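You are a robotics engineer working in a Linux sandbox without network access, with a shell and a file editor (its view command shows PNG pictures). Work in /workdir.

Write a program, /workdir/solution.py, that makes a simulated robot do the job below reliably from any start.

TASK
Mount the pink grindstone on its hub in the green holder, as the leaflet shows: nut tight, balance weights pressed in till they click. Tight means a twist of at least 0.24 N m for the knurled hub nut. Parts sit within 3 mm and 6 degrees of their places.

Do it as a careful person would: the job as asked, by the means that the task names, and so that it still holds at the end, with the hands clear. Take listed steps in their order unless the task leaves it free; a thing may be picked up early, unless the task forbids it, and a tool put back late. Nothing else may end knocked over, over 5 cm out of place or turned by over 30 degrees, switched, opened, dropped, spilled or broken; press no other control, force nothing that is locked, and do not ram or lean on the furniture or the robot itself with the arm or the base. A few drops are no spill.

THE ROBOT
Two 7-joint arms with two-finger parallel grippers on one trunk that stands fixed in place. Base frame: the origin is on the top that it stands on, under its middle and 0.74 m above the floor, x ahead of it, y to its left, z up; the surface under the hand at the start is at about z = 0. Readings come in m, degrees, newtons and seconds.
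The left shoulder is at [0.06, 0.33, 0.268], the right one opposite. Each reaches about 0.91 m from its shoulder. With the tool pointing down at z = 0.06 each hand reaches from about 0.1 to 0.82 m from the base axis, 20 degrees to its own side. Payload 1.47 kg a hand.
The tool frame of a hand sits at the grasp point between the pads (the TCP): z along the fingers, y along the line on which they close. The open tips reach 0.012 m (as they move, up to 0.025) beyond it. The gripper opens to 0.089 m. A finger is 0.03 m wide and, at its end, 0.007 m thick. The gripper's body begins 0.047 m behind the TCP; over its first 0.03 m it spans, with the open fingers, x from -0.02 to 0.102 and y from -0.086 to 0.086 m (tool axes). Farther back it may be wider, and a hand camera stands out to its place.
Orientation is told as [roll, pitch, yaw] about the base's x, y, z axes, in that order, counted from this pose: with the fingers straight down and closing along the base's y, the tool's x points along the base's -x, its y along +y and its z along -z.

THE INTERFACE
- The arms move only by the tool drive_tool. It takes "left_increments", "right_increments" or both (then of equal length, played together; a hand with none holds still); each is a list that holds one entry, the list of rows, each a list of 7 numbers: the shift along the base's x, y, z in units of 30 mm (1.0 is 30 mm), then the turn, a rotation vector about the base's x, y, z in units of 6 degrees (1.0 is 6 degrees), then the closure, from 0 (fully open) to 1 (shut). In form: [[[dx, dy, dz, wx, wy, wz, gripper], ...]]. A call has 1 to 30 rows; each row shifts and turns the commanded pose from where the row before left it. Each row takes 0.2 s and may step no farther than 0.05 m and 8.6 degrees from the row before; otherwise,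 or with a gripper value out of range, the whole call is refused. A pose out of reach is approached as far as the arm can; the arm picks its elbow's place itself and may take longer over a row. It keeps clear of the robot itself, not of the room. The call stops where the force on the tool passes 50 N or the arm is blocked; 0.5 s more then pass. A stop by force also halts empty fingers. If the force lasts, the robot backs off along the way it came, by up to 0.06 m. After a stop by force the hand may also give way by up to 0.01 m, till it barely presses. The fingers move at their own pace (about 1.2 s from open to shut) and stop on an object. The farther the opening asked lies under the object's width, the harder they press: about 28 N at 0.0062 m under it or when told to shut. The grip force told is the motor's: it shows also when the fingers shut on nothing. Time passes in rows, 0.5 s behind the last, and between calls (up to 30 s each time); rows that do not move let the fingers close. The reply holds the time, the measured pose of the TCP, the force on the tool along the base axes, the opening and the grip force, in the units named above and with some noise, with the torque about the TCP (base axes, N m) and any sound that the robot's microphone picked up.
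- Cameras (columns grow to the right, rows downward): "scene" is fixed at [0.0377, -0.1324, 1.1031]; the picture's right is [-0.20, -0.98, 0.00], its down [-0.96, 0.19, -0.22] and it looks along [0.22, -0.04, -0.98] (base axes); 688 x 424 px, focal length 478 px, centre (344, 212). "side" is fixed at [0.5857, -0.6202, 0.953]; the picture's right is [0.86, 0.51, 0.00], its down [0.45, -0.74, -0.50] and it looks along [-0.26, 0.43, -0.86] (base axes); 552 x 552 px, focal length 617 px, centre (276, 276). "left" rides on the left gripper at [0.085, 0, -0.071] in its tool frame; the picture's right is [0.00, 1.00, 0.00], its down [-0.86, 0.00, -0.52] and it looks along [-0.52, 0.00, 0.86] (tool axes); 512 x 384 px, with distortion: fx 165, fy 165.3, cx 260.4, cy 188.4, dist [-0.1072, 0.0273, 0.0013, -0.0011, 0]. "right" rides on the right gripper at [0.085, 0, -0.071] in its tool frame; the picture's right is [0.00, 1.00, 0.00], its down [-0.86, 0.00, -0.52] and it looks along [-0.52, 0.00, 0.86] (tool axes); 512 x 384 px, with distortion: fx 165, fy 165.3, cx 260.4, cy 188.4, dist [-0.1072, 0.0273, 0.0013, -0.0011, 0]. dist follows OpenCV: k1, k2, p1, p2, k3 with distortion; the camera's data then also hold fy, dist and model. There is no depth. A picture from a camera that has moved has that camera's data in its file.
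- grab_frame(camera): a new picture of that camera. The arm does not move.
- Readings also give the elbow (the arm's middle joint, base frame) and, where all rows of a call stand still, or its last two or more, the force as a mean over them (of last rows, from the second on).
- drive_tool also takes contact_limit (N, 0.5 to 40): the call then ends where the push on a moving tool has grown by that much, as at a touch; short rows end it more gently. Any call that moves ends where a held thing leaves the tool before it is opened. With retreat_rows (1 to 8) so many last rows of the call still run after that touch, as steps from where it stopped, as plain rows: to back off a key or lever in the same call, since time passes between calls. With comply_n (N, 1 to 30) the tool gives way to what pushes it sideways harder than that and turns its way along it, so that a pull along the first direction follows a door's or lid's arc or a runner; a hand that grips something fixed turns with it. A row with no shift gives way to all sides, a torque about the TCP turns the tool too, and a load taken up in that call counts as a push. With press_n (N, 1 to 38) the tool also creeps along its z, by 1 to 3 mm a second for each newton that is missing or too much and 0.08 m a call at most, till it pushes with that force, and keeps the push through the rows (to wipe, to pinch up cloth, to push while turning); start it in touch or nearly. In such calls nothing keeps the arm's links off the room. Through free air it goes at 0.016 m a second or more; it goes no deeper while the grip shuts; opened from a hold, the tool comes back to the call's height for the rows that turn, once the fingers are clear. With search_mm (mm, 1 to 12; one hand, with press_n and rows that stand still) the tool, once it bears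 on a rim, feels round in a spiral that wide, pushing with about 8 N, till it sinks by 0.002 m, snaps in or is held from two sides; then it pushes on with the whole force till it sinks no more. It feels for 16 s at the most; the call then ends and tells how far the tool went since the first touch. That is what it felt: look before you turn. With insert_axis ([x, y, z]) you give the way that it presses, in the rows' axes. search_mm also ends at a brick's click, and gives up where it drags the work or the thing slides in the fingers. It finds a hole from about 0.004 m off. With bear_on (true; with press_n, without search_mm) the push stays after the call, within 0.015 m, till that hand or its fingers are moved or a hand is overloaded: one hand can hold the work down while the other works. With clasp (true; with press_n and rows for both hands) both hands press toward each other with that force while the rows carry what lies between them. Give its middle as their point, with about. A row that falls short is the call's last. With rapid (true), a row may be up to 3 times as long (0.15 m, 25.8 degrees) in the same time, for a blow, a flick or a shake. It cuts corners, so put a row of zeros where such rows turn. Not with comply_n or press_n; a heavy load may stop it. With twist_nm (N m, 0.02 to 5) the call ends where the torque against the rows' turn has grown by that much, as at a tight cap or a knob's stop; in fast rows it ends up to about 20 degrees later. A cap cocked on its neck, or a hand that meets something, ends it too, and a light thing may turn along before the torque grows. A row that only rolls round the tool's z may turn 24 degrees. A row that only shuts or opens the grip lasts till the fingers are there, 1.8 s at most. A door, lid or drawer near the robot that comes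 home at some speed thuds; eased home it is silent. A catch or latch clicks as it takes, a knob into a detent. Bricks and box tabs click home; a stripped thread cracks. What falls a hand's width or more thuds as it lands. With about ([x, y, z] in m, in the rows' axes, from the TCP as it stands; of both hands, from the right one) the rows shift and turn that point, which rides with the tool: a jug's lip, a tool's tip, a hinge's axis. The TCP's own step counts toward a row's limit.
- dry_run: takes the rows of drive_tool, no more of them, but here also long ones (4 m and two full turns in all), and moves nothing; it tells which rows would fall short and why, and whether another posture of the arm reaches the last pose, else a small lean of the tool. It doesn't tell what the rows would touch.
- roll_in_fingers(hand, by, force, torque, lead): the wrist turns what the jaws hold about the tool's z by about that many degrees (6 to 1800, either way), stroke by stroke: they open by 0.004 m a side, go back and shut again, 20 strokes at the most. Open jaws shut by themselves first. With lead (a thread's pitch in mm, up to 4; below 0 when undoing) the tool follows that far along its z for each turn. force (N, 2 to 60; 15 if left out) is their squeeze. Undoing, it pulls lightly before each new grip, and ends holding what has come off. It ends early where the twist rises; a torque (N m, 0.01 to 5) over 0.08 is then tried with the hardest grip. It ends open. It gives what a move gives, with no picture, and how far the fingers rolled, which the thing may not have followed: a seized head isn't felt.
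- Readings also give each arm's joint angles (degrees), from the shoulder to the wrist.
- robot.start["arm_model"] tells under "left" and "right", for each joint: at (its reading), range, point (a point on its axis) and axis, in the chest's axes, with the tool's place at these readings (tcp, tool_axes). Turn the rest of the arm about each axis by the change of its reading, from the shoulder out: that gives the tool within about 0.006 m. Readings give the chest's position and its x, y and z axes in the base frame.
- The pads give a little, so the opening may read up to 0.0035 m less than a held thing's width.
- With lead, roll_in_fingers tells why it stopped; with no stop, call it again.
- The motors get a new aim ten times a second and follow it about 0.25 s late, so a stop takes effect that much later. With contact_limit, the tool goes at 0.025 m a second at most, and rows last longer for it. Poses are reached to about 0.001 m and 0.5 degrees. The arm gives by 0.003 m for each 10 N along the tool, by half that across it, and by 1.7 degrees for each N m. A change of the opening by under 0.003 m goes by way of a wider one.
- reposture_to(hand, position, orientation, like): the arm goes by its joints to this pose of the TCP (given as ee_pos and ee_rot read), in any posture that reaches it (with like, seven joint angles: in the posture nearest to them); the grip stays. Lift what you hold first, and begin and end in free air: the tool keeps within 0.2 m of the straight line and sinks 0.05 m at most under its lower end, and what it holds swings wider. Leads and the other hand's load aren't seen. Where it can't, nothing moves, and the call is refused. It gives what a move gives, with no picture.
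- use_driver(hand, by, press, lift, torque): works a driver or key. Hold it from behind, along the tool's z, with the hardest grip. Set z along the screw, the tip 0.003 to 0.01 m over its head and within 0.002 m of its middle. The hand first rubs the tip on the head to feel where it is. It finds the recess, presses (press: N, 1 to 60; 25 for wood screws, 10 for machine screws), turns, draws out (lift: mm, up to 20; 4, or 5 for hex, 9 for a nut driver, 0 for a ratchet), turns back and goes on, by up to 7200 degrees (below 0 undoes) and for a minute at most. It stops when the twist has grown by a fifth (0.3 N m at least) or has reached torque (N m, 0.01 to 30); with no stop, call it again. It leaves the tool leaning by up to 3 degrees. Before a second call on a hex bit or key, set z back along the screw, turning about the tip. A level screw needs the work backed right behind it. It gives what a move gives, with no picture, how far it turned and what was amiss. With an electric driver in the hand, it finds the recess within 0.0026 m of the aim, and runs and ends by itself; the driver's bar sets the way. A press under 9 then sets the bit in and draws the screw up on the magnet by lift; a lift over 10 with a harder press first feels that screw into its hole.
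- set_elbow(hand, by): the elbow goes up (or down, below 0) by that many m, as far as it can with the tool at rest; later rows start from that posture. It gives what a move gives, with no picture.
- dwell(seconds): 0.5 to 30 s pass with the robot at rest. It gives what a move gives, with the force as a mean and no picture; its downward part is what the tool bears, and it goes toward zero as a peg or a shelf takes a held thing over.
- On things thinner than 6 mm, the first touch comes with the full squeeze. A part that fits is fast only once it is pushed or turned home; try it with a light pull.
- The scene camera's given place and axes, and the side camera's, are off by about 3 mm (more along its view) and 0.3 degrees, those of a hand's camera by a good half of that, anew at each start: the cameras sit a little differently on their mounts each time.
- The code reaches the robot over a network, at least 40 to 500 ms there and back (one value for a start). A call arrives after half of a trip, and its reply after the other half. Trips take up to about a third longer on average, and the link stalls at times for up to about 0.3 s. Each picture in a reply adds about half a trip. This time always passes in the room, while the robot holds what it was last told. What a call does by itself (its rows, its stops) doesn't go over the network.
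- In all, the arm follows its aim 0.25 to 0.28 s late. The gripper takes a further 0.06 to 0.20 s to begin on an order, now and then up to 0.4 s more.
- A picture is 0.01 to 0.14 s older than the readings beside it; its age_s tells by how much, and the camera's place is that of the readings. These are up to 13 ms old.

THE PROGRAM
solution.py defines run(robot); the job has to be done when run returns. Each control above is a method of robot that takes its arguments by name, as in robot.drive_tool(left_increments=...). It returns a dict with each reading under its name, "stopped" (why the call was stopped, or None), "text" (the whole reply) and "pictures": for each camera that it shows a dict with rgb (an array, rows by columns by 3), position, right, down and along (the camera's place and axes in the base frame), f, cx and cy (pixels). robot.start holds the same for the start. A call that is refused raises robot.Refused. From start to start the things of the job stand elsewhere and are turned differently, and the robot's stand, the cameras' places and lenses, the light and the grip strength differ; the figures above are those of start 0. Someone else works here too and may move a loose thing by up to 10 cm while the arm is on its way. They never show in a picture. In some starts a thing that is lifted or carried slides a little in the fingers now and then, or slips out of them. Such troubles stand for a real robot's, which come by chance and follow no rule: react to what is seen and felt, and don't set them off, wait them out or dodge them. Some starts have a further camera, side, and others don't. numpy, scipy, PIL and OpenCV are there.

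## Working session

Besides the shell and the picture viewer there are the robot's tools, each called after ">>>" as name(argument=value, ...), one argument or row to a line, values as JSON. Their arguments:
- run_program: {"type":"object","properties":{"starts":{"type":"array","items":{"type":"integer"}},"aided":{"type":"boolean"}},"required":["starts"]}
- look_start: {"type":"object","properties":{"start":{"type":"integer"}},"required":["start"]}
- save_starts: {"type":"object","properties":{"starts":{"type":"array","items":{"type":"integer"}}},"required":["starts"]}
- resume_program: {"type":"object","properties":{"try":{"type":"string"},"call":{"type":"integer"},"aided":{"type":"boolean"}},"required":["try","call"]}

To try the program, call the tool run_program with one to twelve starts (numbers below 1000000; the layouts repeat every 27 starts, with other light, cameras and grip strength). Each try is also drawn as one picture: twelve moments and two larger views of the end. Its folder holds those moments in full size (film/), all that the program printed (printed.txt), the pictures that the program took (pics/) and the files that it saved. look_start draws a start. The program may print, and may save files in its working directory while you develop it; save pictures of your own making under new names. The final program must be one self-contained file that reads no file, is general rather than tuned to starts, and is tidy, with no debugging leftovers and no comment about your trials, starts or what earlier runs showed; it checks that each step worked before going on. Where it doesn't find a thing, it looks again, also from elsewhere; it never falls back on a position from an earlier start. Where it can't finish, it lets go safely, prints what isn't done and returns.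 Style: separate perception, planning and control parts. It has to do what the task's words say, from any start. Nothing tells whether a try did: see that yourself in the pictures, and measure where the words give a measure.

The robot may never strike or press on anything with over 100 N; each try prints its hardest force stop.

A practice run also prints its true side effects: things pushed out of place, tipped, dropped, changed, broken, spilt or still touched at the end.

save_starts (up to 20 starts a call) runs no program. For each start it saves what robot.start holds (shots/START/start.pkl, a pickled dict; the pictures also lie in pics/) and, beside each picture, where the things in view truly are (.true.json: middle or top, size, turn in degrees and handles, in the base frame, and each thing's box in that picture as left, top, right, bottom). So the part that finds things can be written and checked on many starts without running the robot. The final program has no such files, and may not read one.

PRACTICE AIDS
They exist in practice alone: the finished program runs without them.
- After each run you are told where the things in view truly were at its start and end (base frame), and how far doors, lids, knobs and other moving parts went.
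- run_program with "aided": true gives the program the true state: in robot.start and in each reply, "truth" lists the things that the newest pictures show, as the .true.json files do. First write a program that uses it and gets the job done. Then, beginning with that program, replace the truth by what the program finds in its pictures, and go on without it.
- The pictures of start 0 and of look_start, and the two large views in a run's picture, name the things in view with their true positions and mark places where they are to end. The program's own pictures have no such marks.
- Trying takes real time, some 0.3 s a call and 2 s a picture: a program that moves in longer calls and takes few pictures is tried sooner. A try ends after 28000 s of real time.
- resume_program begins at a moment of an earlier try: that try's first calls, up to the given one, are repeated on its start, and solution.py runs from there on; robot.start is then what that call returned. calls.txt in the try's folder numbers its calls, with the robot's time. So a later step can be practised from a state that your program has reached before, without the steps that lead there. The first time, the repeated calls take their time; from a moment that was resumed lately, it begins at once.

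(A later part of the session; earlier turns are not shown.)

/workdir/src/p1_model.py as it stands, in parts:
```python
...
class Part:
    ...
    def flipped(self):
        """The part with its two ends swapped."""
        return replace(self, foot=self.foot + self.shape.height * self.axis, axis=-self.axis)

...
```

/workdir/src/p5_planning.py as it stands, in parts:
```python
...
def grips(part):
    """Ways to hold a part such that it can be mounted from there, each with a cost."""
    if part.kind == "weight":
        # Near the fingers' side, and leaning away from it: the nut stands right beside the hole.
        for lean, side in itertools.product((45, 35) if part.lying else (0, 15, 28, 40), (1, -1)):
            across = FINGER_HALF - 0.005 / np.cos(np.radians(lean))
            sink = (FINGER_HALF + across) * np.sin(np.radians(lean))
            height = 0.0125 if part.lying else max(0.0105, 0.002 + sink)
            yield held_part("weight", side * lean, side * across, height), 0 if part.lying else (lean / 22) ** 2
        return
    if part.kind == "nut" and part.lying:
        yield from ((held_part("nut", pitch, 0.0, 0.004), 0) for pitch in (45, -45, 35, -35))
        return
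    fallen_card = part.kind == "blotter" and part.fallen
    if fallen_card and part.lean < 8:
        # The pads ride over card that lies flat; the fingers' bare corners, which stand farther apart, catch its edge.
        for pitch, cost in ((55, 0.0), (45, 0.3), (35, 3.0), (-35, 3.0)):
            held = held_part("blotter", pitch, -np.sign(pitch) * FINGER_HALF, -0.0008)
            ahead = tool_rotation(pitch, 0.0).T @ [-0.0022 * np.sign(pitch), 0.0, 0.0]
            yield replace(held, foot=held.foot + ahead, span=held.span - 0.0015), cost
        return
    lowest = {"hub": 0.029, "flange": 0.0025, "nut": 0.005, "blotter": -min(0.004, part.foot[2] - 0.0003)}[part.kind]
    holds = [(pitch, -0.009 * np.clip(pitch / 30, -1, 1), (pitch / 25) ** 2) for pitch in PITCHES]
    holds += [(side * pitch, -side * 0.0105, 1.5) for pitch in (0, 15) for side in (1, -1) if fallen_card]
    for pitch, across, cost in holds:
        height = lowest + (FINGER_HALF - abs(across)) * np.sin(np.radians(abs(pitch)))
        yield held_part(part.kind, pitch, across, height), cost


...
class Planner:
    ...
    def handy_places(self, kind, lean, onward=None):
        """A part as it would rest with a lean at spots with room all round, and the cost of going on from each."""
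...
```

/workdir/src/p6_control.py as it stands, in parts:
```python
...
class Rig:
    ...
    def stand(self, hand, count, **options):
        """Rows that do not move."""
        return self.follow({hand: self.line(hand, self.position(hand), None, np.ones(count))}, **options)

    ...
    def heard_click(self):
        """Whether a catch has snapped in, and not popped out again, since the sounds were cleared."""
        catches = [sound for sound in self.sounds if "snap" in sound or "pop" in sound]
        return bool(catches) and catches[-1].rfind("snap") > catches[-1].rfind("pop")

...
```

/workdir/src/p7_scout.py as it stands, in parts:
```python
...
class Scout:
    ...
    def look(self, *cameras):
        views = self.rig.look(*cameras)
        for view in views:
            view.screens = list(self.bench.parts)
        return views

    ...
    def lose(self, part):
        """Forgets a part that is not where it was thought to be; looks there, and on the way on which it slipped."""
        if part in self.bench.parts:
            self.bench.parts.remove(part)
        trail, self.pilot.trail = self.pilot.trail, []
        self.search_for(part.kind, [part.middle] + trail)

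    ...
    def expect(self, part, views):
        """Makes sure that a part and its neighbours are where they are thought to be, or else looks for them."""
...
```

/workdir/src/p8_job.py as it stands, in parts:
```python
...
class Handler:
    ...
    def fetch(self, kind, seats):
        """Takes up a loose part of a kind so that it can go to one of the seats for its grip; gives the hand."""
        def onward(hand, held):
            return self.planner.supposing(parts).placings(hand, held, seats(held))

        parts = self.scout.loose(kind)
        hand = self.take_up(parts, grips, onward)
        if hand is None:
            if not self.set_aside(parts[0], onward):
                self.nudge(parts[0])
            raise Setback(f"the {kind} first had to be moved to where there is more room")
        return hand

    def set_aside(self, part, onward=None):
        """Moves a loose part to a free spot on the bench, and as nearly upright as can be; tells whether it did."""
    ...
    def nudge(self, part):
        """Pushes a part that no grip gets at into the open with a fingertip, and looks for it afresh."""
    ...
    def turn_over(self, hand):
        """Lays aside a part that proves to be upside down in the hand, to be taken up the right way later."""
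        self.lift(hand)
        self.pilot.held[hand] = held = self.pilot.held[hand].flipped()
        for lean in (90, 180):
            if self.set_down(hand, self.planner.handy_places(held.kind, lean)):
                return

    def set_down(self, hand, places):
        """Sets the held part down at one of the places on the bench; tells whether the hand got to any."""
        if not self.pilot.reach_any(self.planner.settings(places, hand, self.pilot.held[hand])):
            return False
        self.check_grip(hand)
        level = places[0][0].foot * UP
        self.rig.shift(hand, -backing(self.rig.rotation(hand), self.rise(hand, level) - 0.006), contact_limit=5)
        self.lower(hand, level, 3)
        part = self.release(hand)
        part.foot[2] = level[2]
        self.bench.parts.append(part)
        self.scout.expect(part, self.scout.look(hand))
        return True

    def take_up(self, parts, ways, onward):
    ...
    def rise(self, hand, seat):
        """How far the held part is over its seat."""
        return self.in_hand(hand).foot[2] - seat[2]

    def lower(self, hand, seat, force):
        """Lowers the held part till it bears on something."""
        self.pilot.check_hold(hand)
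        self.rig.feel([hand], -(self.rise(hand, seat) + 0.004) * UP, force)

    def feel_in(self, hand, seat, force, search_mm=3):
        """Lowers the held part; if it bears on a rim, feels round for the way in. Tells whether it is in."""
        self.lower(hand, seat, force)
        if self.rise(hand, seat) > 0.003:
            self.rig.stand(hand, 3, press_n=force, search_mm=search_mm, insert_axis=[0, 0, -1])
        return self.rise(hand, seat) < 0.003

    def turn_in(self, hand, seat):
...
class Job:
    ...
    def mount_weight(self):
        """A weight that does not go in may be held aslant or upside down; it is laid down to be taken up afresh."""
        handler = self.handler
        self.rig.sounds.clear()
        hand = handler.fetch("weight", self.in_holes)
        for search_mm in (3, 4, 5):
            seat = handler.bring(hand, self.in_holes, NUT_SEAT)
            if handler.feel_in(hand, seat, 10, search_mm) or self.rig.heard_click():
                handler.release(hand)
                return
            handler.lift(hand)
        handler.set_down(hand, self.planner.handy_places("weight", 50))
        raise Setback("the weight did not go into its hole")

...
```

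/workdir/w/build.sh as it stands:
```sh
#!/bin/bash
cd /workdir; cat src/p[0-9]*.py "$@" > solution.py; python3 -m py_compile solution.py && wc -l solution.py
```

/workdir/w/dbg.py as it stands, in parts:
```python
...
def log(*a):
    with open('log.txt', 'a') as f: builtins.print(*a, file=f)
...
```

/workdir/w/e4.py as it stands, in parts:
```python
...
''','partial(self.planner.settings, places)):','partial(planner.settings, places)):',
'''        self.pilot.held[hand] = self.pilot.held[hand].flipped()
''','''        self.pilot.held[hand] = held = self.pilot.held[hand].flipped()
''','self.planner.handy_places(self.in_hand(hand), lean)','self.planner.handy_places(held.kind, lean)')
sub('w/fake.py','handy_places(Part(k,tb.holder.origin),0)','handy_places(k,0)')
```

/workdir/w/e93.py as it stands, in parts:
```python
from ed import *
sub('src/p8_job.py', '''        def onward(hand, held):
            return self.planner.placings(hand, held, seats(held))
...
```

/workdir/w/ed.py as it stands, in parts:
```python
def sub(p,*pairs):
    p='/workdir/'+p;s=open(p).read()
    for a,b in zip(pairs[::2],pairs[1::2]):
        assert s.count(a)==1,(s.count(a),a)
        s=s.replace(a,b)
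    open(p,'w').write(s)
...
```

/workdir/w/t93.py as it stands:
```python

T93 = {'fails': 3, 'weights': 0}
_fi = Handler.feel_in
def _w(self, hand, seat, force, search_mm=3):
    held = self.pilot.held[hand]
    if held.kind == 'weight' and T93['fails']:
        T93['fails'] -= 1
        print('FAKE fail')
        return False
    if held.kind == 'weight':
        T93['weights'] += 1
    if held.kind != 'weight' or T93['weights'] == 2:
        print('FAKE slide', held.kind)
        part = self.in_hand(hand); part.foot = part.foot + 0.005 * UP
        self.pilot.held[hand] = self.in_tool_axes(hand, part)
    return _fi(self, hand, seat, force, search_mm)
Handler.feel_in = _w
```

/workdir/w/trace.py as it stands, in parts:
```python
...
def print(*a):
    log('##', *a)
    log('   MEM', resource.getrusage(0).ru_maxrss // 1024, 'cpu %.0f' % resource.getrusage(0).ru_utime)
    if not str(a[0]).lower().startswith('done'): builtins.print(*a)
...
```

```bash
cd /workdir; sed -n '/FAKE fail/,$p' runs/046_start137/log.txt | grep -v ' view ' | sed -n '28,150p' | cut -c1-230
```

```text
    672.4 drive l contact_limit=6 [345.6 -47.4 125.2] [-0.2, -0.1, 60.9] F [0.2, 0.2, 0.1] Mz 0.02 w 0.0122 23.4  
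## FAKE fail
   MEM 279 cpu 40
    674.9 drive l  [345.9 -46.9 157.2] [-0.2, 0.0, 60.9] F [0.9, -0.5, 0.6] Mz 0.02 w 0.0122 23.2  
## Setback: the weight did not go into its hole.
   MEM 279 cpu 76
   cpu 35.7
    708.1 drive l contact_limit=3 [345.4 -47.8 114.4] [-0.3, 0.0, 60.9] F [1.5, -1.0, -1.0] Mz 0.02 w 0.0122 23.7  STOP stopped in row 13 (left hand): the force on the tool changed by as much as was asked; the commanded pose now l
      > heard: snap
>> release [left]
    709.1 drive l  [344.5 -46.6 115.3] [-0.3, 0.0, 60.9] F [-0.5, 0.3, 0.4] Mz -0.01 w 0.0195 0.0  
    710.7 drive l  [345.1 -47.  129.3] [-0.3, 0.0, 60.9] F [-0.4, 0.0, -0.5] Mz -0.01 w 0.0195 0.0  
    712.2 drive l  [344.6 -46.1 152.9] [-0.3, 0.0, 60.9] F [0.3, 0.2, -0.3] Mz -0.03 w 0.0195 0.1  
<< release weight [340.6 -56.8  79.1] ax [-0.3  0.1]
>> inspect_weight []
    713.1 repos l  [347.5 -44.2 153.8] [-0.3, 0.0, 60.9] F [1.2, -0.4, 0.1] Mz -0.01 w 0.0195 0.1 dq4 
    714.3 dwell l  [347.3 -44.4 153.8] [-0.3, 0.0, 60.9] F [1.2, -0.3, 0.4] Mz -0.01 w 0.0195 0.1  
    717.1 repos l  [305.5 -32.6 153.4] [-0.1, 0.2, 150.8] F [-0.1, -0.2, -0.3] Mz 0.03 w 0.0195 0.0 dq2 
    718.2 dwell l  [305.7 -32.7 153.5] [-0.1, 0.2, 150.7] F [0.3, 0.7, -0.3] Mz 0.0 w 0.0195 0.1  
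   FIT inspect_weight weight [341.1 -56.7  79. ] ax [0. 0.] s0.79 ERR [ 0.1 -0.7 -0.5] tilt 0 yaw 108.0
   FIT inspect_weight weight [309.3 -73.4  79. ] ax [0. 0.] s0.34 ERR [-31.7 -17.4  -0.5] tilt 0 yaw 108.0
   FIT inspect_weight weight [342.9 -93.9  79. ] ax [0. 0.] s0.43 ERR [  1.9 -37.9  -0.5] tilt 0 yaw 108.0
<< inspect_weight True
## Done: first weight in.
   MEM 279 cpu 76
    721.7 drive l  [305.7 -32.7 153.4] [-0.1, 0.2, 150.7] F [-0.4, 0.4, -0.4] Mz -0.04 w 0.0253 0.1  
    723.8 repos l  [ 308.1 -191.3  158.5] [0.1, 0.1, 74.9] F [0.7, 0.9, -0.8] Mz 0.03 w 0.0253 0.1 dq3 
>> grasp [weight [ 310.7 -181.4    0. ] ax [0. 0.]; left [ 308. -192.  158.] yaw 75 pitch 0 c0.2; weight [-10.5   0.   35.4] ax [0. 0.]]
    724.9 dwell l  [ 308.1 -191.2  158.5] [0.0, 0.1, 75.0] F [0.6, -0.7, 1.1] Mz 0.01 w 0.0253 0.2  
   SHARE weight 1.00
   FIT confirm weight [ 310.6 -181.8    0. ] ax [0. 0.] s0.80 ERR [ 0.6  0.2 -0.5] tilt 0 yaw -170.0
    727.3 drive l  [ 307.4 -192.9   64.3] [0.0, 0.1, 75.0] F [0.4, 0.1, -0.2] Mz 0.0 w 0.0253 0.1  
    728.4 dwell l  [ 307.4 -192.8   64.3] [0.0, 0.1, 75.0] F [1.0, -0.4, -0.1] Mz 0.0 w 0.0253 0.0  
   SHARE weight 1.00
   FIT confirm weight [ 310.2 -182.1    0. ] ax [0. 0.] s0.77 ERR [ 0.2 -0.1 -0.5] tilt 0 yaw -170.0
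    730.9 drive l contact_limit=5 [ 307.2 -192.8   36. ] [0.0, 0.1, 75.0] F [-0.6, 0.7, 0.0] Mz -0.03 w 0.0253 0.0  
    732.7 drive l  [ 307.5 -192.5   36.1] [0.0, -0.2, 75.0] F [0.1, 0.1, 0.5] Mz 0.01 w 0.012 19.4  
    734.3 drive l  [ 307.3 -191.1   44.6] [0.0, -0.2, 75.0] F [-0.1, -0.2, 0.2] Mz 0.03 w 0.012 19.9  
    736.5 drive l  [ 308.1 -192.3  157.3] [0.0, -0.2, 75.0] F [0.1, -0.4, 0.5] Mz -0.01 w 0.012 19.7  
<< grasp True
    738.1 repos l  [ 347.  -102.6  158.8] [0.0, -0.1, 120.9] F [0.5, 0.0, -0.2] Mz -0.01 w 0.012 19.4 dq2 
    739.2 dwell l  [ 346.7 -103.   158.6] [0.1, 0.0, 120.8] F [-0.1, 0.3, 0.2] Mz -0.01 w 0.012 19.1  
   FIT check_grip weight [341.2 -93.9 122.5] ax [0.1 0.1] s0.74 ERR [ 0.2 -0.9 -0. ] tilt 0 yaw -124.0
   HELD weight moved [-0. -0.  0.] pitch 0.0 -> -0.0 before: ERR [ 0.2 -0.9 -0. ] tilt 0 yaw -124.0
    741.5 drive l contact_limit=6 [ 348.7 -104.8  137.2] [0.1, 0.0, 121.3] F [-0.1, 0.3, -0.8] Mz 0.0 w 0.012 19.7  
    742.7 drive l contact_limit=6 [ 347.1 -104.3  135.8] [0.1, 0.0, 120.8] F [-0.9, 0.7, -0.5] Mz -0.01 w 0.012 19.6  
    744.0 drive l contact_limit=6 [ 348.6 -105.1  136.1] [0.1, 0.0, 120.8] F [0.0, -0.5, -0.2] Mz 0.03 w 0.012 19.7  
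    745.1 dwell l  [ 348.6 -105.2  136.3] [0.1, 0.0, 120.8] F [0.2, -0.2, 0.1] Mz 0.01 w 0.012 20.3  
   FIT check_grip weight [343.1 -96.1 100.2] ax [0.1 0.1] s0.78 ERR [ 1.1 -1.1 -0.3] tilt 0 yaw -124.0
   HELD weight moved [0. 0. 0.] pitch -0.0 -> -0.0 before: ERR [ 1.1 -1.1 -0.3] tilt 0 yaw -124.0
    746.9 drive l contact_limit=6 [ 346.6 -102.6  128.2] [-0.3, 0.0, 121.1] F [0.9, -1.7, -0.9] Mz -0.03 w 0.012 19.3  
    748.2 drive l contact_limit=6 [ 346.4 -102.9  126.2] [-0.3, 0.1, 121.1] F [1.3, -1.0, 0.9] Mz -0.01 w 0.012 19.8  
<< rise 0.0110
    750.6 drive l contact_limit=10 [ 346.  -103.6  121. ] [-0.3, 0.0, 121.1] F [0.3, -0.5, 0.1] Mz 0.0 w 0.012 20.1  STOP stopped in row 9 (left hand): the force on the tool changed by as much as was asked; the commanded pose now 
<< rise 0.0059
    753.0 drive l press_n=10 search_mm=3 [ 347.1 -104.   114.6] [0.1, -0.2, 121.1] F [0.4, -0.5, 0.1] Mz -0.04 w 0.012 19.9  STOP stopped in row 3 (left hand): it sank and bears again, or is held from two sides; the commanded pose
      > the left tool went since the first touch: [0.0007, -0.0003, -0.0009]
      > heard: snap
<< rise -0.0005
>> release [left]
    754.0 drive l  [ 347.  -104.   114.5] [0.1, -0.2, 121.1] F [0.2, -0.1, 0.1] Mz 0.01 w 0.0196 0.1  
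    755.6 drive l  [ 347.5 -104.5  130.3] [0.1, -0.2, 121.1] F [0.2, -0.1, -0.3] Mz 0.01 w 0.0196 0.1  
    757.1 drive l  [ 347.6 -104.9  151.6] [0.1, -0.2, 121.1] F [-0.5, -0.1, -0.5] Mz 0.01 w 0.0196 0.1  
<< release weight [341.5 -94.8  78.5] ax [ 0.2 -0.1]
>> inspect_weight []
    758.6 repos l  [281.  -76.4 153.8] [0.0, 0.0, 151.1] F [0.6, 0.3, 0.8] Mz 0.03 w 0.0196 0.1 dq3 
    759.7 dwell l  [281.1 -77.  154.1] [0.1, 0.1, 151.1] F [0.2, 0.1, 0.6] Mz -0.01 w 0.0196 0.2  
    761.9 repos l  [281.1 -75.  153.6] [0.1, 0.0, -149.0] F [0.1, 0.3, 0.5] Mz 0.01 w 0.0196 0.0 dq2 
    763.0 dwell l  [281.1 -75.  153.6] [0.1, 0.0, -148.9] F [-0.2, -0.1, -0.3] Mz -0.01 w 0.0196 0.1  
   FIT inspect_weight weight [305.5 -75.4  79. ] ax [0. 0.] s0.12 ERR [-35.5  18.6  -0.5] tilt 0 yaw -121.0
   FIT inspect_weight weight [341.6 -93.9  79. ] ax [0. 0.] s0.81 ERR [ 0.6  0.1 -0.5] tilt 0 yaw -121.0
<< inspect_weight True
## Done: second weight in.
   MEM 279 cpu 79
    765.5 drive l  [281.1 -75.  153.5] [0.1, 0.0, -148.9] F [0.1, 0.5, 0.3] Mz 0.02 w 0.0254 0.0  
    769.6 repos l  [ 191. -108.  155.] [-0.1, -15.0, 14.8] F [0.3, -0.1, -0.6] Mz 0.0 w 0.0254 0.0 dq8 
>> grasp [weight [238.7 -95.5   0. ] ax [0. 0.]; left [ 191. -108.  155.] yaw 15 pitch -15 c0.7; weight [-7.6  0.  35.1] ax [-14.8   0. ]]
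    770.7 dwell l  [ 191.  -108.1  154.9] [-0.1, -15.0, 14.9] F [0.3, -0.2, 0.4] Mz 0.0 w 0.0254 0.2  
   SHARE weight 1.00
   FIT confirm weight [238.1 -95.1   0. ] ax [0. 0.] s0.83 ERR [-0.9 -0.1 -0.5] tilt 0 yaw 129.0
    773.0 drive l  [ 215.8 -101.5   61.6] [0.1, -15.0, 15.0] F [0.3, -0.9, 0.4] Mz -0.02 w 0.0254 0.1  
    774.2 dwell l  [ 215.6 -101.6   61.9] [0.1, -15.0, 15.0] F [-0.3, 0.3, 0.2] Mz -0.01 w 0.0254 0.1  
   SHARE weight 1.00
   FIT confirm weight [238.2 -95.5   0. ] ax [0. 0.] s0.78 ERR [-0.8 -0.5 -0.5] tilt 0 yaw 129.0
    776.9 drive l contact_limit=5 [ 221.6 -100.1   31.3] [0.1, -15.0, 15.0] F [-0.6, 0.0, -0.1] Mz -0.01 w 0.0254 0.0  
    778.1 drive l contact_limit=5 [ 221.4 -100.1   32.4] [0.1, -15.0, 14.9] F [-0.4, -0.9, -0.7] Mz 0.0 w 0.0254 0.0  
    779.3 drive l contact_limit=5 [221.8 -99.9  31.1] [0.1, -15.0, 15.0] F [-1.3, 1.0, 0.0] Mz 0.02 w 0.0254 0.1  
    781.3 drive l  [221.9 -99.5  30.8] [-0.3, -14.8, 15.1] F [-0.7, -0.2, -0.1] Mz 0.02 w 0.0119 19.0  
    782.9 drive l  [223.3 -99.6  39. ] [-0.3, -14.8, 15.1] F [-0.5, 0.0, 0.2] Mz -0.01 w 0.0119 19.9  
    785.3 drive l  [ 190.1 -107.5  155.4] [0.0, -14.9, 15.0] F [0.2, -0.5, -1.2] Mz 0.0 w 0.0119 18.7  
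<< grasp True
    786.7 repos l  [290.9 -75.8 154.2] [0.1, -14.9, 1.2] F [-0.5, 0.4, -0.5] Mz -0.02 w 0.0119 19.3 dq0 
    787.8 dwell l  [290.9 -75.8 154.1] [0.1, -14.9, 1.2] F [-0.1, -0.3, -1.0] Mz 0.01 w 0.0119 18.9  
   FIT check_grip weight [307.7 -75.2 122.3] ax [ 0.1 -0.1] s0.60 ERR [-0.3 -0.3 -1.2] tilt 0 yaw 115.0
   HELD weight moved [0.3 0.1 1. ] pitch -15.0 -> -15.0 before: ERR [-0.2 -0.4 -0.2] tilt 0 yaw 115.0
    790.1 drive l contact_limit=6 [289.  -75.4 132.7] [0.1, -14.9, 0.7] F [-0.1, -0.3, -0.9] Mz 0.02 w 0.0119 19.1  
    791.2 dwell l  [288.9 -75.4 132.8] [0.1, -14.9, 0.7] F [-0.1, 0.0, -0.6] Mz 0.01 w 0.0119 19.6  
   FIT check_grip weight [305.7 -75.  101. ] ax [ 0.1 -0.1] s0.70 ERR [-0.2 -0.  -1.5] tilt 0 yaw 115.0
   HELD weight moved [ 0.  0. -0.] pitch -15.0 -> -15.0 before: ERR [-0.2 -0.  -1.5] tilt 0 yaw 115.0
    793.0 drive l contact_limit=6 [291.2 -75.2 120.5] [-0.5, -15.3, 1.4] F [0.7, -0.4, 0.5] Mz -0.03 w 0.0119 19.0  
    794.3 drive l contact_limit=6 [291.8 -76.8 123. ] [0.1, -14.9, 0.7] F [0.2, -0.6, -0.3] Mz 0.0 w 0.0119 19.9  
    795.5 drive l contact_limit=6 [291.5 -75.3 121.2] [0.2, -14.9, 1.2] F [0.0, -0.3, -0.9] Mz -0.01 w 0.0119 19.3  
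## FAKE slide weight
   MEM 279 cpu 80
<< rise 0.0154
    798.6 drive l contact_limit=10 [291.1 -75.8 109.8] [0.0, -15.2, 1.2] F [-0.1, 0.0, 1.7] Mz -0.05 w 0.0119 18.5  STOP stopped in row 12 (left hand): the force on the tool changed by as much as was asked; the commanded pose now 
      > heard: snap
<< rise 0.0041
    815.8 drive l press_n=10 search_mm=3 [289.9 -76.3 108.2] [0.2, -15.3, -0.3] F [-5.0, 8.5, 9.8] Mz 0.1 w 0.0119 19.3  
      > the left tool went since the first touch: [-0.001, -0.0003, -0.0014]
<< rise 0.0025
>> release [left]
    817.5 drive l  [289.7 -76.  108.1] [0.3, -15.3, -0.2] F [0.3, 0.1, 0.0] Mz -0.02 w 0.0195 0.0  
      > heard: pop
    819.1 drive l  [287.1 -77.2 120.7] [0.2, -15.3, -1.2] F [0.2, 0.1, -0.2] Mz 0.0 w 0.0195 0.0  
    820.5 drive l  [288.1 -76.7 152.8] [0.2, -15.3, -1.2] F [0.1, -1.2, -0.7] Mz -0.05 w 0.0195 0.0  
<< release weight [306.9 -76.1  81.5] ax [-0.3 -0.2]
>> inspect_weight []
    821.8 repos l  [354.3 -32.9 154. ] [0.1, 0.0, 28.8] F [1.4, 0.5, -0.8] Mz -0.02 w 0.0195 0.0 dq3 
    822.9 dwell l  [354.2 -33.  154.1] [0.1, -0.1, 28.7] F [0.7, 0.7, -0.7] Mz -0.01 w 0.0195 0.0  
    825.2 repos l  [355.9 -33.9 153.6] [0.2, -0.1, 88.8] F [0.4, -0.2, 0.5] Mz 0.03 w 0.0195 0.0 dq4 
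    826.4 dwell l  [356.  -33.8 153.7] [0.2, -0.1, 88.7] F [0.5, -0.5, -0.2] Mz 0.04 w 0.0195 0.0  
   FIT inspect_weight weight [308.2 -76.5  79. ] ax [0. 0.] s0.79 ERR [ 0.2 -0.5  0.5] tilt 0 yaw 115.0
```

```bash
cd /workdir; cat runs/0[34]*/log.txt | grep -o 'heard: .*' | sort | uniq -c; 
python3 - <<'EOF'
import glob
n=0
for d in sorted(glob.glob('/workdir/runs/0[34]*')):
    try: T=open(d+'/log.txt').read()
    except FileNotFoundError: continue
    pre=T.split('Done: nut tight')[0]
    if 'Done: nut tight' in T and ('heard: snap' in pre or 'heard: pop' in pre): print(d)
    n+=1
print(n)
EOF
cat w/ed.py; cat src/p4_find.py
```

```text
      1 heard: pop
    137 heard: snap
     27 heard: thud
      1 heard: thud, thud
76
def sub(p,*pairs):
    p='/workdir/'+p;s=open(p).read()
    for a,b in zip(pairs[::2],pairs[1::2]):
        assert s.count(a)==1,(s.count(a),a)
        s=s.replace(a,b)
    open(p,'w').write(s)
def between(p,a,b,new):
    p='/workdir/'+p;s=open(p).read();i=s.index(a);j=s.index(b,i) if b else len(s)
    open(p,'w').write(s[:i]+new+s[j:])


LEVEL = np.eye(3)[:2]
LEAST_SUPPORT = {"stone": 0.45, "blotter": 0.5, "flange": 0.42, "hub": 0.33, "nut": 0.4, "weight": 0.45}
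SURE_SUPPORT = {"stone": 0.6, "blotter": 0.76, "flange": 0.65, "hub": 0.55, "nut": 0.62, "weight": 0.8}
# How a fallen part may lean on the holder or the stack: its low edge's height, its lean, its distance from their axis.
PROPPED_IN_SOCKET = ((0.036, 22, 0.008), (0.036, 45, -0.005), (0.036, 58, 0.004), (0.036, 71, 0.012),
                     (0.036, 84, 0.019))
PROPPED_ON_PLATE = ((0.004, 33, 0.056), (PLATE_TOP, 49, 0.048), (PLATE_TOP, 65, 0.038))
PROPPED_ON_STONE = ((UPPER_BLOTTER_SEAT, 18, 0.033), (UPPER_BLOTTER_SEAT, 31, 0.026), (UPPER_BLOTTER_SEAT, 43, 0.016))


def best_views(views, point):
    """The hand cameras' views that show a point best."""
    shown = [view for view in views
             if view.camera in HANDS and view.sees(point[None])[0] and unit(view.origin - point)[2] > 0.45]
    return sorted(shown, key=lambda view: view.pixel_size(point) / unit(view.origin - point)[2])[:3]


def share_in_sight(views, part, count=1):
    """How much of a part so many of the views would show, if it were where it is thought to be."""
    points = part_spheres(part)[::5, :3]
    shares = [in_sight(view, points, part.kind).mean() for view in best_views(views, part.middle)]
    return sorted(shares + [0.0] * count)[-count]


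def leaning(part, step, most):
    """The part as it is, and turned about its middle in all directions by whole steps."""
    vectors = sorted(lattice(*[spaced(-most, most, step)] * 2) @ LEVEL, key=np.linalg.norm)
    rotations = turn([vector for vector in vectors if np.linalg.norm(vector) < most + 1])
    return [part.moved(rotation, part.middle - rotation @ part.middle) for rotation in rotations]


def resting_poses(kind, point, lean, step=15.0):
    """A part that rests with a lean and its middle over a point, in directions that lie a step apart."""
    shape = SHAPES[kind]
    axes = turn(lean * heading(np.arange(0.0, 360.0, step if lean % 180 else 360.0))) @ UP
    return [Part(kind, point + shape.rest_height(lean) * UP - shape.height / 2 * axis * [1, 1, 0], axis)
            for axis in axes]


def fit_resting(views, poses, reach):
    """The pose, near the given ones and on their level, that the pictures show; and how clearly."""
    views = best_views(views, poses[0].middle)
    return fit_part(views, poses, LEVEL, reach, [UP]) if views else (poses[0], 0.0)


def fit_fallen(views, kind, point):
    """The pose of a part that has toppled near a point, or else lies there aslant on something; and how clearly."""
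    shape, views = SHAPES[kind], best_views(views, point)
    if shape.toppled:
        step = 7.5 if kind == "hub" else 15.0
        poses = [pose for lean in shape.toppled for pose in resting_poses(kind, point, lean, step)]
        return fit_resting(views, poses, 0.007 + 0.15 * shape.height)
    poses = [pose for height in (0.003, 0.011, 0.019, 0.027)
             for pose in leaning(Part(kind, point * [1, 1, 0] + height * UP), 13, 39) if -0.004 < pose.ground]
    return fit_part(views, poses, np.eye(3), 0.01, LEVEL) if len(views) > 1 else (poses[0], 0.0)


def find_propped(bench, views, kind):
    """A part that leans on the holder or the stack, after a measure of how sure that is; if there is one."""
    origin = bench.holder.origin
    views = best_views(views, origin + COLLAR_TOP * UP)
    props = PROPPED_ON_STONE if bench.stack("stone") else PROPPED_IN_SOCKET if kind == "hub" else PROPPED_ON_PLATE
    poses = [pose.moved(np.eye(3), aside * heading(azimuth(pose.axis)))
             for height, lean, aside in props for pose in resting_poses(kind, origin + height * UP, lean)]
    part, support = fit_part(views, poses, np.eye(3), 0.01, LEVEL) if len(views) > 1 else (None, 0.0)
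    return [(support, part)] if support > 0.8 * SURE_SUPPORT[kind] else []


def find_parts(bench, chart, kind, allowed):
    """The parts of a kind that rest where that is allowed, each after a measure of how sure that is."""
    peaks, found = [], []
    for height, level in bench.levels(kind, chart.points):
        score = np.max([chart.match(name, lift=height) for name in (kind, "lying " + kind) if name in PATTERNS], axis=0)
        peaks += [(point + height * UP, value) for point, value in chart.peaks(np.where(allowed & level, score, -1))]
    for rank, (point, value) in enumerate(sorted(peaks, key=lambda peak: -peak[1])[:14]):
        enough = 1.2 * (SURE_SUPPORT if rank < COUNTS[kind] + 4 else LEAST_SUPPORT)[kind] + 0.05
        sure = [part for sureness, part in found if sureness > enough]
        if len(sure) >= bench.unmounted(kind):
            break
        if any(level_gap(part.middle, point) < part.shape.radius for part in sure):
            continue
        part, support = fit_resting(chart.views, [Part(kind, point)], 0.009)
        if support < SURE_SUPPORT[kind] or (kind == "blotter" and bench.surveyed):
            fallen, more = fit_fallen(chart.views, kind, point)
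            part, support = (fallen, more - 0.04) if more - 0.04 > support else (part, support)
        witnesses = 1 if support > SURE_SUPPORT[kind] else 2
        if support > LEAST_SUPPORT[kind] and share_in_sight(chart.views, part, witnesses) > 0.5:
            found.append((support + 0.3 * value, part))
    return found


def find_fixtures(bench, views):
    chart = Chart(views, *bench.bounds(), 0.003)
    allowed, any_yaw = bench.covers(chart.points, 0.06), np.arange(0.0, 180.0, 6.0)
    yaws = {"crate": bench.holder.yaw + np.array([0, 90]), "block": any_yaw, "board": any_yaw}
    found = {name: chart.best_place(name, yaws[name], allowed) for name in yaws}
    return {name: place for name, (place, score) in found.items() if score > 0.3}


def is_distinct(part, sureness, found, bench):
    """Whether a find is not merely something found already, mounted, fixed, or known to be of another kind."""
    rivals = [known for known in bench.loose() if known.kind != part.kind and sureness < SURE_SUPPORT[part.kind] + 0.1]
    fixed = [known for known in bench.stack() + bench.phantoms if known.kind == part.kind]
    within = bench.stack("flange") if part.kind == "weight" else []
    return (all(level_gap(part.middle, known.middle) > 0.011 for known in found)
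            and all(level_gap(part.middle, known.middle) > known.shape.radius + 0.003 for known in within)
            and all(level_gap(part.middle, known.middle) > 0.025 for known in rivals)
            and all(np.linalg.norm(part.foot - known.foot) > 0.009 for known in fixed))


def find_loose_parts(bench, views, low, high):
    """The parts that the views show within a rectangle, as many as are still to be mounted."""
    chart = Chart(views, low, high, 0.002)
    allowed, parts = bench.open_at(chart.points), []
    for kind in sorted(COUNTS, key=bench.misses, reverse=True):
        wanted = len(parts) + bench.unmounted(kind)
        found = find_parts(bench, chart, kind, allowed)
        if kind in ("hub", "blotter", "flange") and bench.surveyed and bench.misses(kind):
            found += find_propped(bench, views, kind)
        for sureness, part in sorted(found, key=lambda entry: -entry[0]):
            if len(parts) < wanted and bench.open_at(part.middle) and is_distinct(part, sureness, parts, bench):
                parts.append(part)
                allowed &= level_gap(chart.points, part.middle) > min(part.shape.radius + 0.004, 0.045)
                for view in views if kind == "stone" else ():
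                    view.screens = view.screens + [part]
    return parts


def fit_held(views, part, closing):
    """A part between fingers that close along the given line, after it may have slid down in them."""
    slides = [UP, 0.15 * closing]
    _, unmoved = fit_part(views, [part], 0.2 * np.array(slides), 0.004)
    slid, support = fit_part(views, [part.moved(np.eye(3), -0.006 * UP)], slides, 0.007)
    return (slid, support) if support > unmoved + 0.05 else (part, unmoved)


def fit_stacked(views, kind, origin, heights):
    """The pose of a part on or near the holder's axis: upright at one of the heights, or caught at a slant."""
    fits = [fit_part(views, [Part(kind, origin + height * UP) for height in heights], np.eye(3), 0.008, LEVEL)]
    if fits[0][1] < SURE_SUPPORT[kind]:
        caught = {"hub": COLLAR_TOP, "nut": STUD_TOP}.get(kind, SPIGOT_TOP) - 0.003
        slanted = [pose for height in (caught, caught - 0.008)
                   for pose in leaning(Part(kind, origin + height * UP), 10, 40 if kind == "blotter" else 30)]
        fits.append(fit_part(views, slanted, np.eye(3), 0.008, LEVEL))
    return max(fits, key=lambda fit: fit[1])


def find_holes(views, flange):
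    """The middles of the flange's three holes, and how clearly they show."""
    angles, around = np.arange(0.0, 120.0, 0.5), heading(np.arange(0.0, 360.0, 20.0))
    middles = flange.foot + flange.shape.height * UP + HOLE_CIRCLE * heading(angles[:, None] + [0, 120, 240])
    points = middles[:, :, None] + np.vstack([0.003 * around, 0.0038 * around])
    directions = np.broadcast_to(np.cross(UP, np.tile(around, (2, 1))), points.shape).reshape(-1, 3)
    points, total, count = points.reshape(-1, 3), 0.0, 1.0
    for view in views:
        seen = in_sight(view, points, "flange").reshape(len(angles), -1)
        total += (seen * edge_support(view, *edge_pixels(view, points, directions)).reshape(seen.shape)).sum(axis=1)
        count += seen.sum(axis=1)
    support = ndimage.gaussian_filter1d(total / count, 3, mode="wrap")
    return middles[support.argmax()], support.max() - np.median(support)
```

```bash
cd /workdir; cat src/p3_fit.py
```

```text
def pierced(shape, points, eye, nearest):
    """Which lines from points to the eye (part's axes) run through the part, from `nearest` of the way on."""
    rays = eye - points + 1e-12
    closest = -(points * rays)[:, :2].sum(axis=1) / (rays[:, :2] ** 2).sum(axis=1)
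    hit = np.zeros(len(points), bool)
    for radius, bottom, top in shape.sections:
        ends = np.sort([(z - points[:, 2]) / rays[:, 2] for z in (bottom + 1e-5, top - 1e-5)], axis=0)
        first, last = np.clip(ends, nearest, 1)
        radii = [level_gap(points + rays * way[:, None], 0) for way in (first, last, np.clip(closest, first, last))]
        hit |= (last > first) & (radii[2] < radius - 1e-4) & (np.maximum(*radii[:2]) > shape.bore + 1e-4)
    return hit


def in_sight(view, points, kind):
    """Which points of a part are hidden neither by the robot nor, well before them, by other parts."""
    seen = view.sees(points)
    for part in view.screens:
        if part.kind != kind or (kind == "weight" and part.mounted):
            local = (np.vstack([points, view.origin]) - part.foot) @ part.frame
            seen &= ~pierced(part.shape, local[:-1], local[-1], 0.06)
    return seen


def outline(view, part):
    """The part's edges that a view shows, in the part's axes: points and the edges' directions.

    Only steel parts show clear edges within their silhouette.
    """
    shape, frame = part.shape, part.frame
    eye = (view.origin - part.foot) @ frame
    round_sections = shape.sections[1:] if part.kind == "hub" else shape.sections
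    points, directions = [], []
    for radius, bottom, top in round_sections + (((shape.bore, 0.0, shape.height),) if shape.bore else ()):
        around = heading(np.linspace(0, 360, int(np.clip(radius * 2500, 20, 90)), endpoint=False))
        for height in (bottom, top):
            points.append(around * radius + height * UP)
            directions.append(np.cross(UP, around) * (-1 if radius == shape.bore else 1) * np.sign(eye[2] - height))
        if level_gap(eye, 0) > radius != shape.bore:
            heights = spaced(bottom, top, 0.002 / max(level_gap(unit(eye), 0), 0.1))[1:-1]
            for side in (-1, 1):
                bearing = azimuth(eye) + side * np.degrees(np.arccos(radius / level_gap(eye, 0)))
                points.append(heading(bearing) * radius + np.outer(heights, UP))
                directions.append(np.tile(side * UP, (len(heights), 1)))
    points, directions = np.vstack(points), np.vstack(directions)
    shown = ~pierced(shape, points, eye, 0.0 if part.kind in ("hub", "nut") else -1.0)
    shown &= in_sight(view, points @ frame.T + part.foot, part.kind)
    return points[shown], directions[shown]


def edge_pixels(view, points, directions):
    """Where edges lie in the picture, and their normals there."""
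    pixels = view.project(points)
    along = unit(view.project(points + 1e-4 * directions) - pixels)
    return pixels, along[:, ::-1] * [-1, 1]


def edge_support(view, pixels, normals):
    """How clearly the picture shows an edge with that normal at each pixel, from 0 to 1."""
    excess = np.maximum(view.contrast(pixels, normals) - view.contrast(pixels, normals[:, ::-1] * [-1, 1]), 0)
    return excess / (excess + 0.05 * (view.sample(pixels).mean(axis=-1) + 0.2))


def seek_edges(view, points, directions, reach):
    """For each model edge, the picture's edge within `reach` pixels: where, normal and weight."""
    pixels, normals = edge_pixels(view, points, directions)
    offsets = np.arange(-reach - 0.25, reach + 0.3, 0.25)
    profile = view.contrast(pixels[:, None] + offsets[:, None] * normals[:, None], normals[:, None])
    profile = ndimage.gaussian_filter1d(profile, 1.0, axis=1, mode="nearest")
    before, middle, after = profile[:, :-2], profile[:, 1:-1], profile[:, 2:]
    merit = middle * (middle >= before) * (middle > after) * np.exp(-0.5 * (offsets[1:-1] / reach) ** 2)
    best = np.arange(len(pixels)), merit.argmax(axis=1)
    bend = np.maximum(2 * middle[best] - before[best] - after[best], 1e-9)
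    offset = offsets[1:-1][best[1]] + 0.125 * np.clip((after[best] - before[best]) / bend, -1, 1)
    found = pixels + offset[:, None] * normals
    return found, normals, edge_support(view, found, normals) * (merit[best] > 0)


def seek_outline(view, points, directions, reach):
    """As seek_edges, but all the edges shift, grow and turn together, which is surer from afar."""
    pixels, normals = edge_pixels(view, points, directions)
    arms, shifts = pixels - pixels.mean(axis=0), lattice(*[spaced(-reach, reach, 1.0)] * 2)
    forms = [pixels + growth * arms + twist * arms[:, ::-1] * [-1, 1]
             for growth, twist in lattice(spaced(-0.075, 0.075, 0.025), [-0.03, 0.0, 0.03])]
    scores = np.array([edge_support(view, form + shifts[:, None], normals).mean(axis=1) for form in forms])
    form, shift = np.unravel_index(scores.argmax(), scores.shape)
    return forms[form] + shifts[shift], normals, np.full(len(pixels), 0.1)


FINE_STAGES = ((seek_edges, 2.0), (seek_edges, 1.25))


def settle(model, spreads, stages):
    """Parameters near zero with which the edges of model(parameters) lie on those of the pictures."""
    spreads = np.append(spreads, 0.5)
    scaled = np.zeros(len(spreads))
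    for seek, reach in stages:
        targets = [seek(*edges, reach) for edges in model((scaled * spreads)[:-1])]

        def misses(trial):
            *parameters, swell = trial * spreads
            rows = [(((view.project(points) - found) * normals).sum(axis=1) + swell) * weights
                    for (view, points, _), (found, normals, weights) in zip(model(np.array(parameters)), targets)]
            return np.concatenate(rows + [0.3 * trial * targets[0][2].max()])

        scaled = least_squares(misses, scaled, loss="cauchy", f_scale=0.3, max_nfev=12).x
    return (scaled * spreads)[:-1]


def colour_fits(views, part):
    """A blotter has the outline of both flanges, but it alone is blue."""
    if part.kind not in ("blotter", "flange"):
        return True
    points = (0.023 * heading(np.arange(0.0, 360.0, 15.0)) + part.shape.height * UP) @ part.frame.T + part.foot
    blue = np.concatenate([likeness(view.sample(view.project(points)), "blue")[in_sight(view, points, part.kind)]
                           for view in views])
    return len(blue) == 0 or (blue.mean() > 0.45) == (part.kind == "blotter")


def fit_part(views, guesses, slides, reach, pivots=()):
    """The pose near one of the guesses whose edges the pictures show best, and how well.

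    The part may shift along `slides` (by `reach` along the first two) and turn about `pivots`.
    """
    slides, pivots = np.array(slides), np.reshape(pivots, (-1, 3))
    step = min(view.pixel_size(guesses[0].middle) for view in views)
    shifts = lattice(*[spaced(-reach, reach, step)] * 2) @ slides[:2]

    def edges(part):
        found = [(view, *outline(view, part)) for view in views]
        return [(view, points @ part.frame.T + part.foot, directions @ part.frame.T)
                for view, points, directions in found if len(points) >= 8]

    def support(part, offsets):
        rows = [edge_support(view, view.project(points + offsets[:, None]), edge_pixels(view, points, directions)[1])
                for view, points, directions in edges(part)]
        return np.hstack(rows).mean(axis=1) if rows else np.zeros(len(offsets))

    scores = np.array([support(guess, shifts) for guess in guesses])
    guess, shift = np.unravel_index(scores.argmax(), scores.shape)
    start = guesses[guess].moved(np.eye(3), shifts[shift])
    shown = edges(start)
    if not shown or not scores.any():
        return guesses[0], 0.0

    def motion(parameters):
        rotation = turn(parameters[len(slides):] @ pivots)
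        return rotation, start.middle - rotation @ start.middle + parameters[:len(slides)] @ slides

    def model(parameters):
        rotation, offset = motion(parameters)
        return [(view, points @ rotation.T + offset, directions @ rotation.T) for view, points, directions in shown]

    stages = ((seek_edges, 8.0), (seek_edges, 4.0)) * (start.kind == "stone") + FINE_STAGES
    part = start.moved(*motion(settle(model, [0.003] * len(slides) + [8.0] * len(pivots), stages)))
    return part, float(support(part, np.zeros((1, 3)))[0]) if colour_fits(views, part) else 0.0


def holder_edges(view, holder):
    """The plate's silhouette and the collar's upper edge, in the holder's axes."""
    eye = holder.to_local(view.origin)
    points, directions = [], []
    for outward in heading(np.arange(0.0, 360.0, 90.0)):
        along = np.cross(UP, outward)
        for half, height in ((PLATE_HALF, PLATE_TOP * (eye @ outward < PLATE_HALF)), (COLLAR_HALF, COLLAR_TOP)):
            points.append(half * (outward + np.outer(np.linspace(-0.8, 0.8, 14), along)) + height * UP)
            directions.append(np.tile(along, (14, 1)))
    points, directions = np.vstack(points), np.vstack(directions)
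    shown = view.sees(holder.to_base(points)) & ~pierced(Shape(((0.034, 0.0, COLLAR_TOP),)), points, eye, 0.0)
    return points[shown], directions[shown]


def calibrate(views, holder):
    """The holder's exact place and each hand camera's mounting error, and how well both cameras bear that out."""
    near = [view for view in views if view.camera in HANDS and view.pixel_size(holder.origin) < 0.0022]
    shown = [entry for entry in ((view, *holder_edges(view, holder)) for view in near) if len(entry[1]) > 40]
    if {view.camera for view, _, _ in shown} != set(HANDS):
        return holder, {}, 0.0

    def unpack(parameters):
        place = Place(holder.origin + [*parameters[:2], 0], holder.yaw + parameters[2])
        return place, dict(zip(HANDS, parameters[3:].reshape(2, 6)))

    def model(parameters):
        place, errors = unpack(parameters)
        for view, _, _ in shown:
            view.remount(errors[view.camera])
        return [(view, place.to_base(points), place.to_base(directions) - place.origin)
                for view, points, directions in shown]

    def support(parameters):
        return min(np.median([edge_support(view, *edge_pixels(view, *edges)).mean()
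                              for view, *edges in model(parameters) if view.camera == hand]) for hand in HANDS)

    spreads = [0.01, 0.01, 5.0] + 2 * ([0.002, 0.002, 0.003] + [0.2] * 3)
    best = max((settle(model, spreads, ((seek_outline, reach), (seek_outline, 5.0), (seek_edges, 3.0)) + FINE_STAGES)
                for reach in (5.0, 10.0, 18.0)), key=support)
    return *unpack(best), support(best)
```

```bash
cd /workdir/w; cat > e94.py <<'EOF'
from ed import *
sub('src/p8_job.py',
'''            if not self.set_aside(parts[0], onward):
                self.nudge(parts[0])
''','''            part = max(parts, key=lambda part: part.fallen)
            if not self.set_aside(part, onward):
                self.nudge(part)
''',
'''        self.pilot.held[hand] = held = self.pilot.held[hand].flipped()
        for lean in (90, 180):
            if self.set_down(hand, self.planner.handy_places(held.kind, lean)):
                return

    def set_down(self, hand, places):
        """Sets the held part down at one of the places on the bench; tells whether the hand got to any."""
''','''        self.pilot.held[hand] = self.pilot.held[hand].flipped()
        self.lay_aside(hand, (90, 180))

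    def lay_aside(self, hand, leans):
        """Sets the held part down on the bench, with the first of the leans that the hand can give it."""
        for lean in leans:
            if self.set_down(hand, self.planner.handy_places(self.pilot.held[hand].kind, lean)):
                return

    def set_down(self, hand, places):
        """Sets the held part down at one of the places on the bench; tells whether the hand got to any.

        A weight topples easily, so it is looked for afresh.
        """
''',
'''        self.bench.parts.append(part)
        self.scout.expect(part, self.scout.look(hand))
        return True
''','''        if part.kind == "weight":
            self.scout.lose(part)
        else:
            self.bench.parts.append(part)
            self.scout.expect(part, self.scout.look(hand))
        return True
''',
'''        self.lower(hand, seat, force)
        if self.rise(hand, seat) > 0.003:
            self.rig.stand(hand, 3, press_n=force, search_mm=search_mm, insert_axis=[0, 0, -1])
        return self.rise(hand, seat) < 0.003
''','''        def is_in():
            return self.rise(hand, seat) < 0.003 or self.rig.heard_click()

        self.lower(hand, seat, force)
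        if not is_in():
            self.rig.stand(hand, 3, press_n=force, search_mm=search_mm, insert_axis=[0, 0, -1])
        return is_in()
''',
'''            if handler.feel_in(hand, seat, 10, search_mm) or self.rig.heard_click():
''','''            if handler.feel_in(hand, seat, 10, search_mm):
''',
'''        handler.set_down(hand, self.planner.handy_places("weight", 50))
''','''        handler.lay_aside(hand, (50, 0))
''')
EOF
python3 e94.py; cd ..; w/build.sh w/dbg.py w/trace.py w/t93.py
```

```text
2676 solution.py
```

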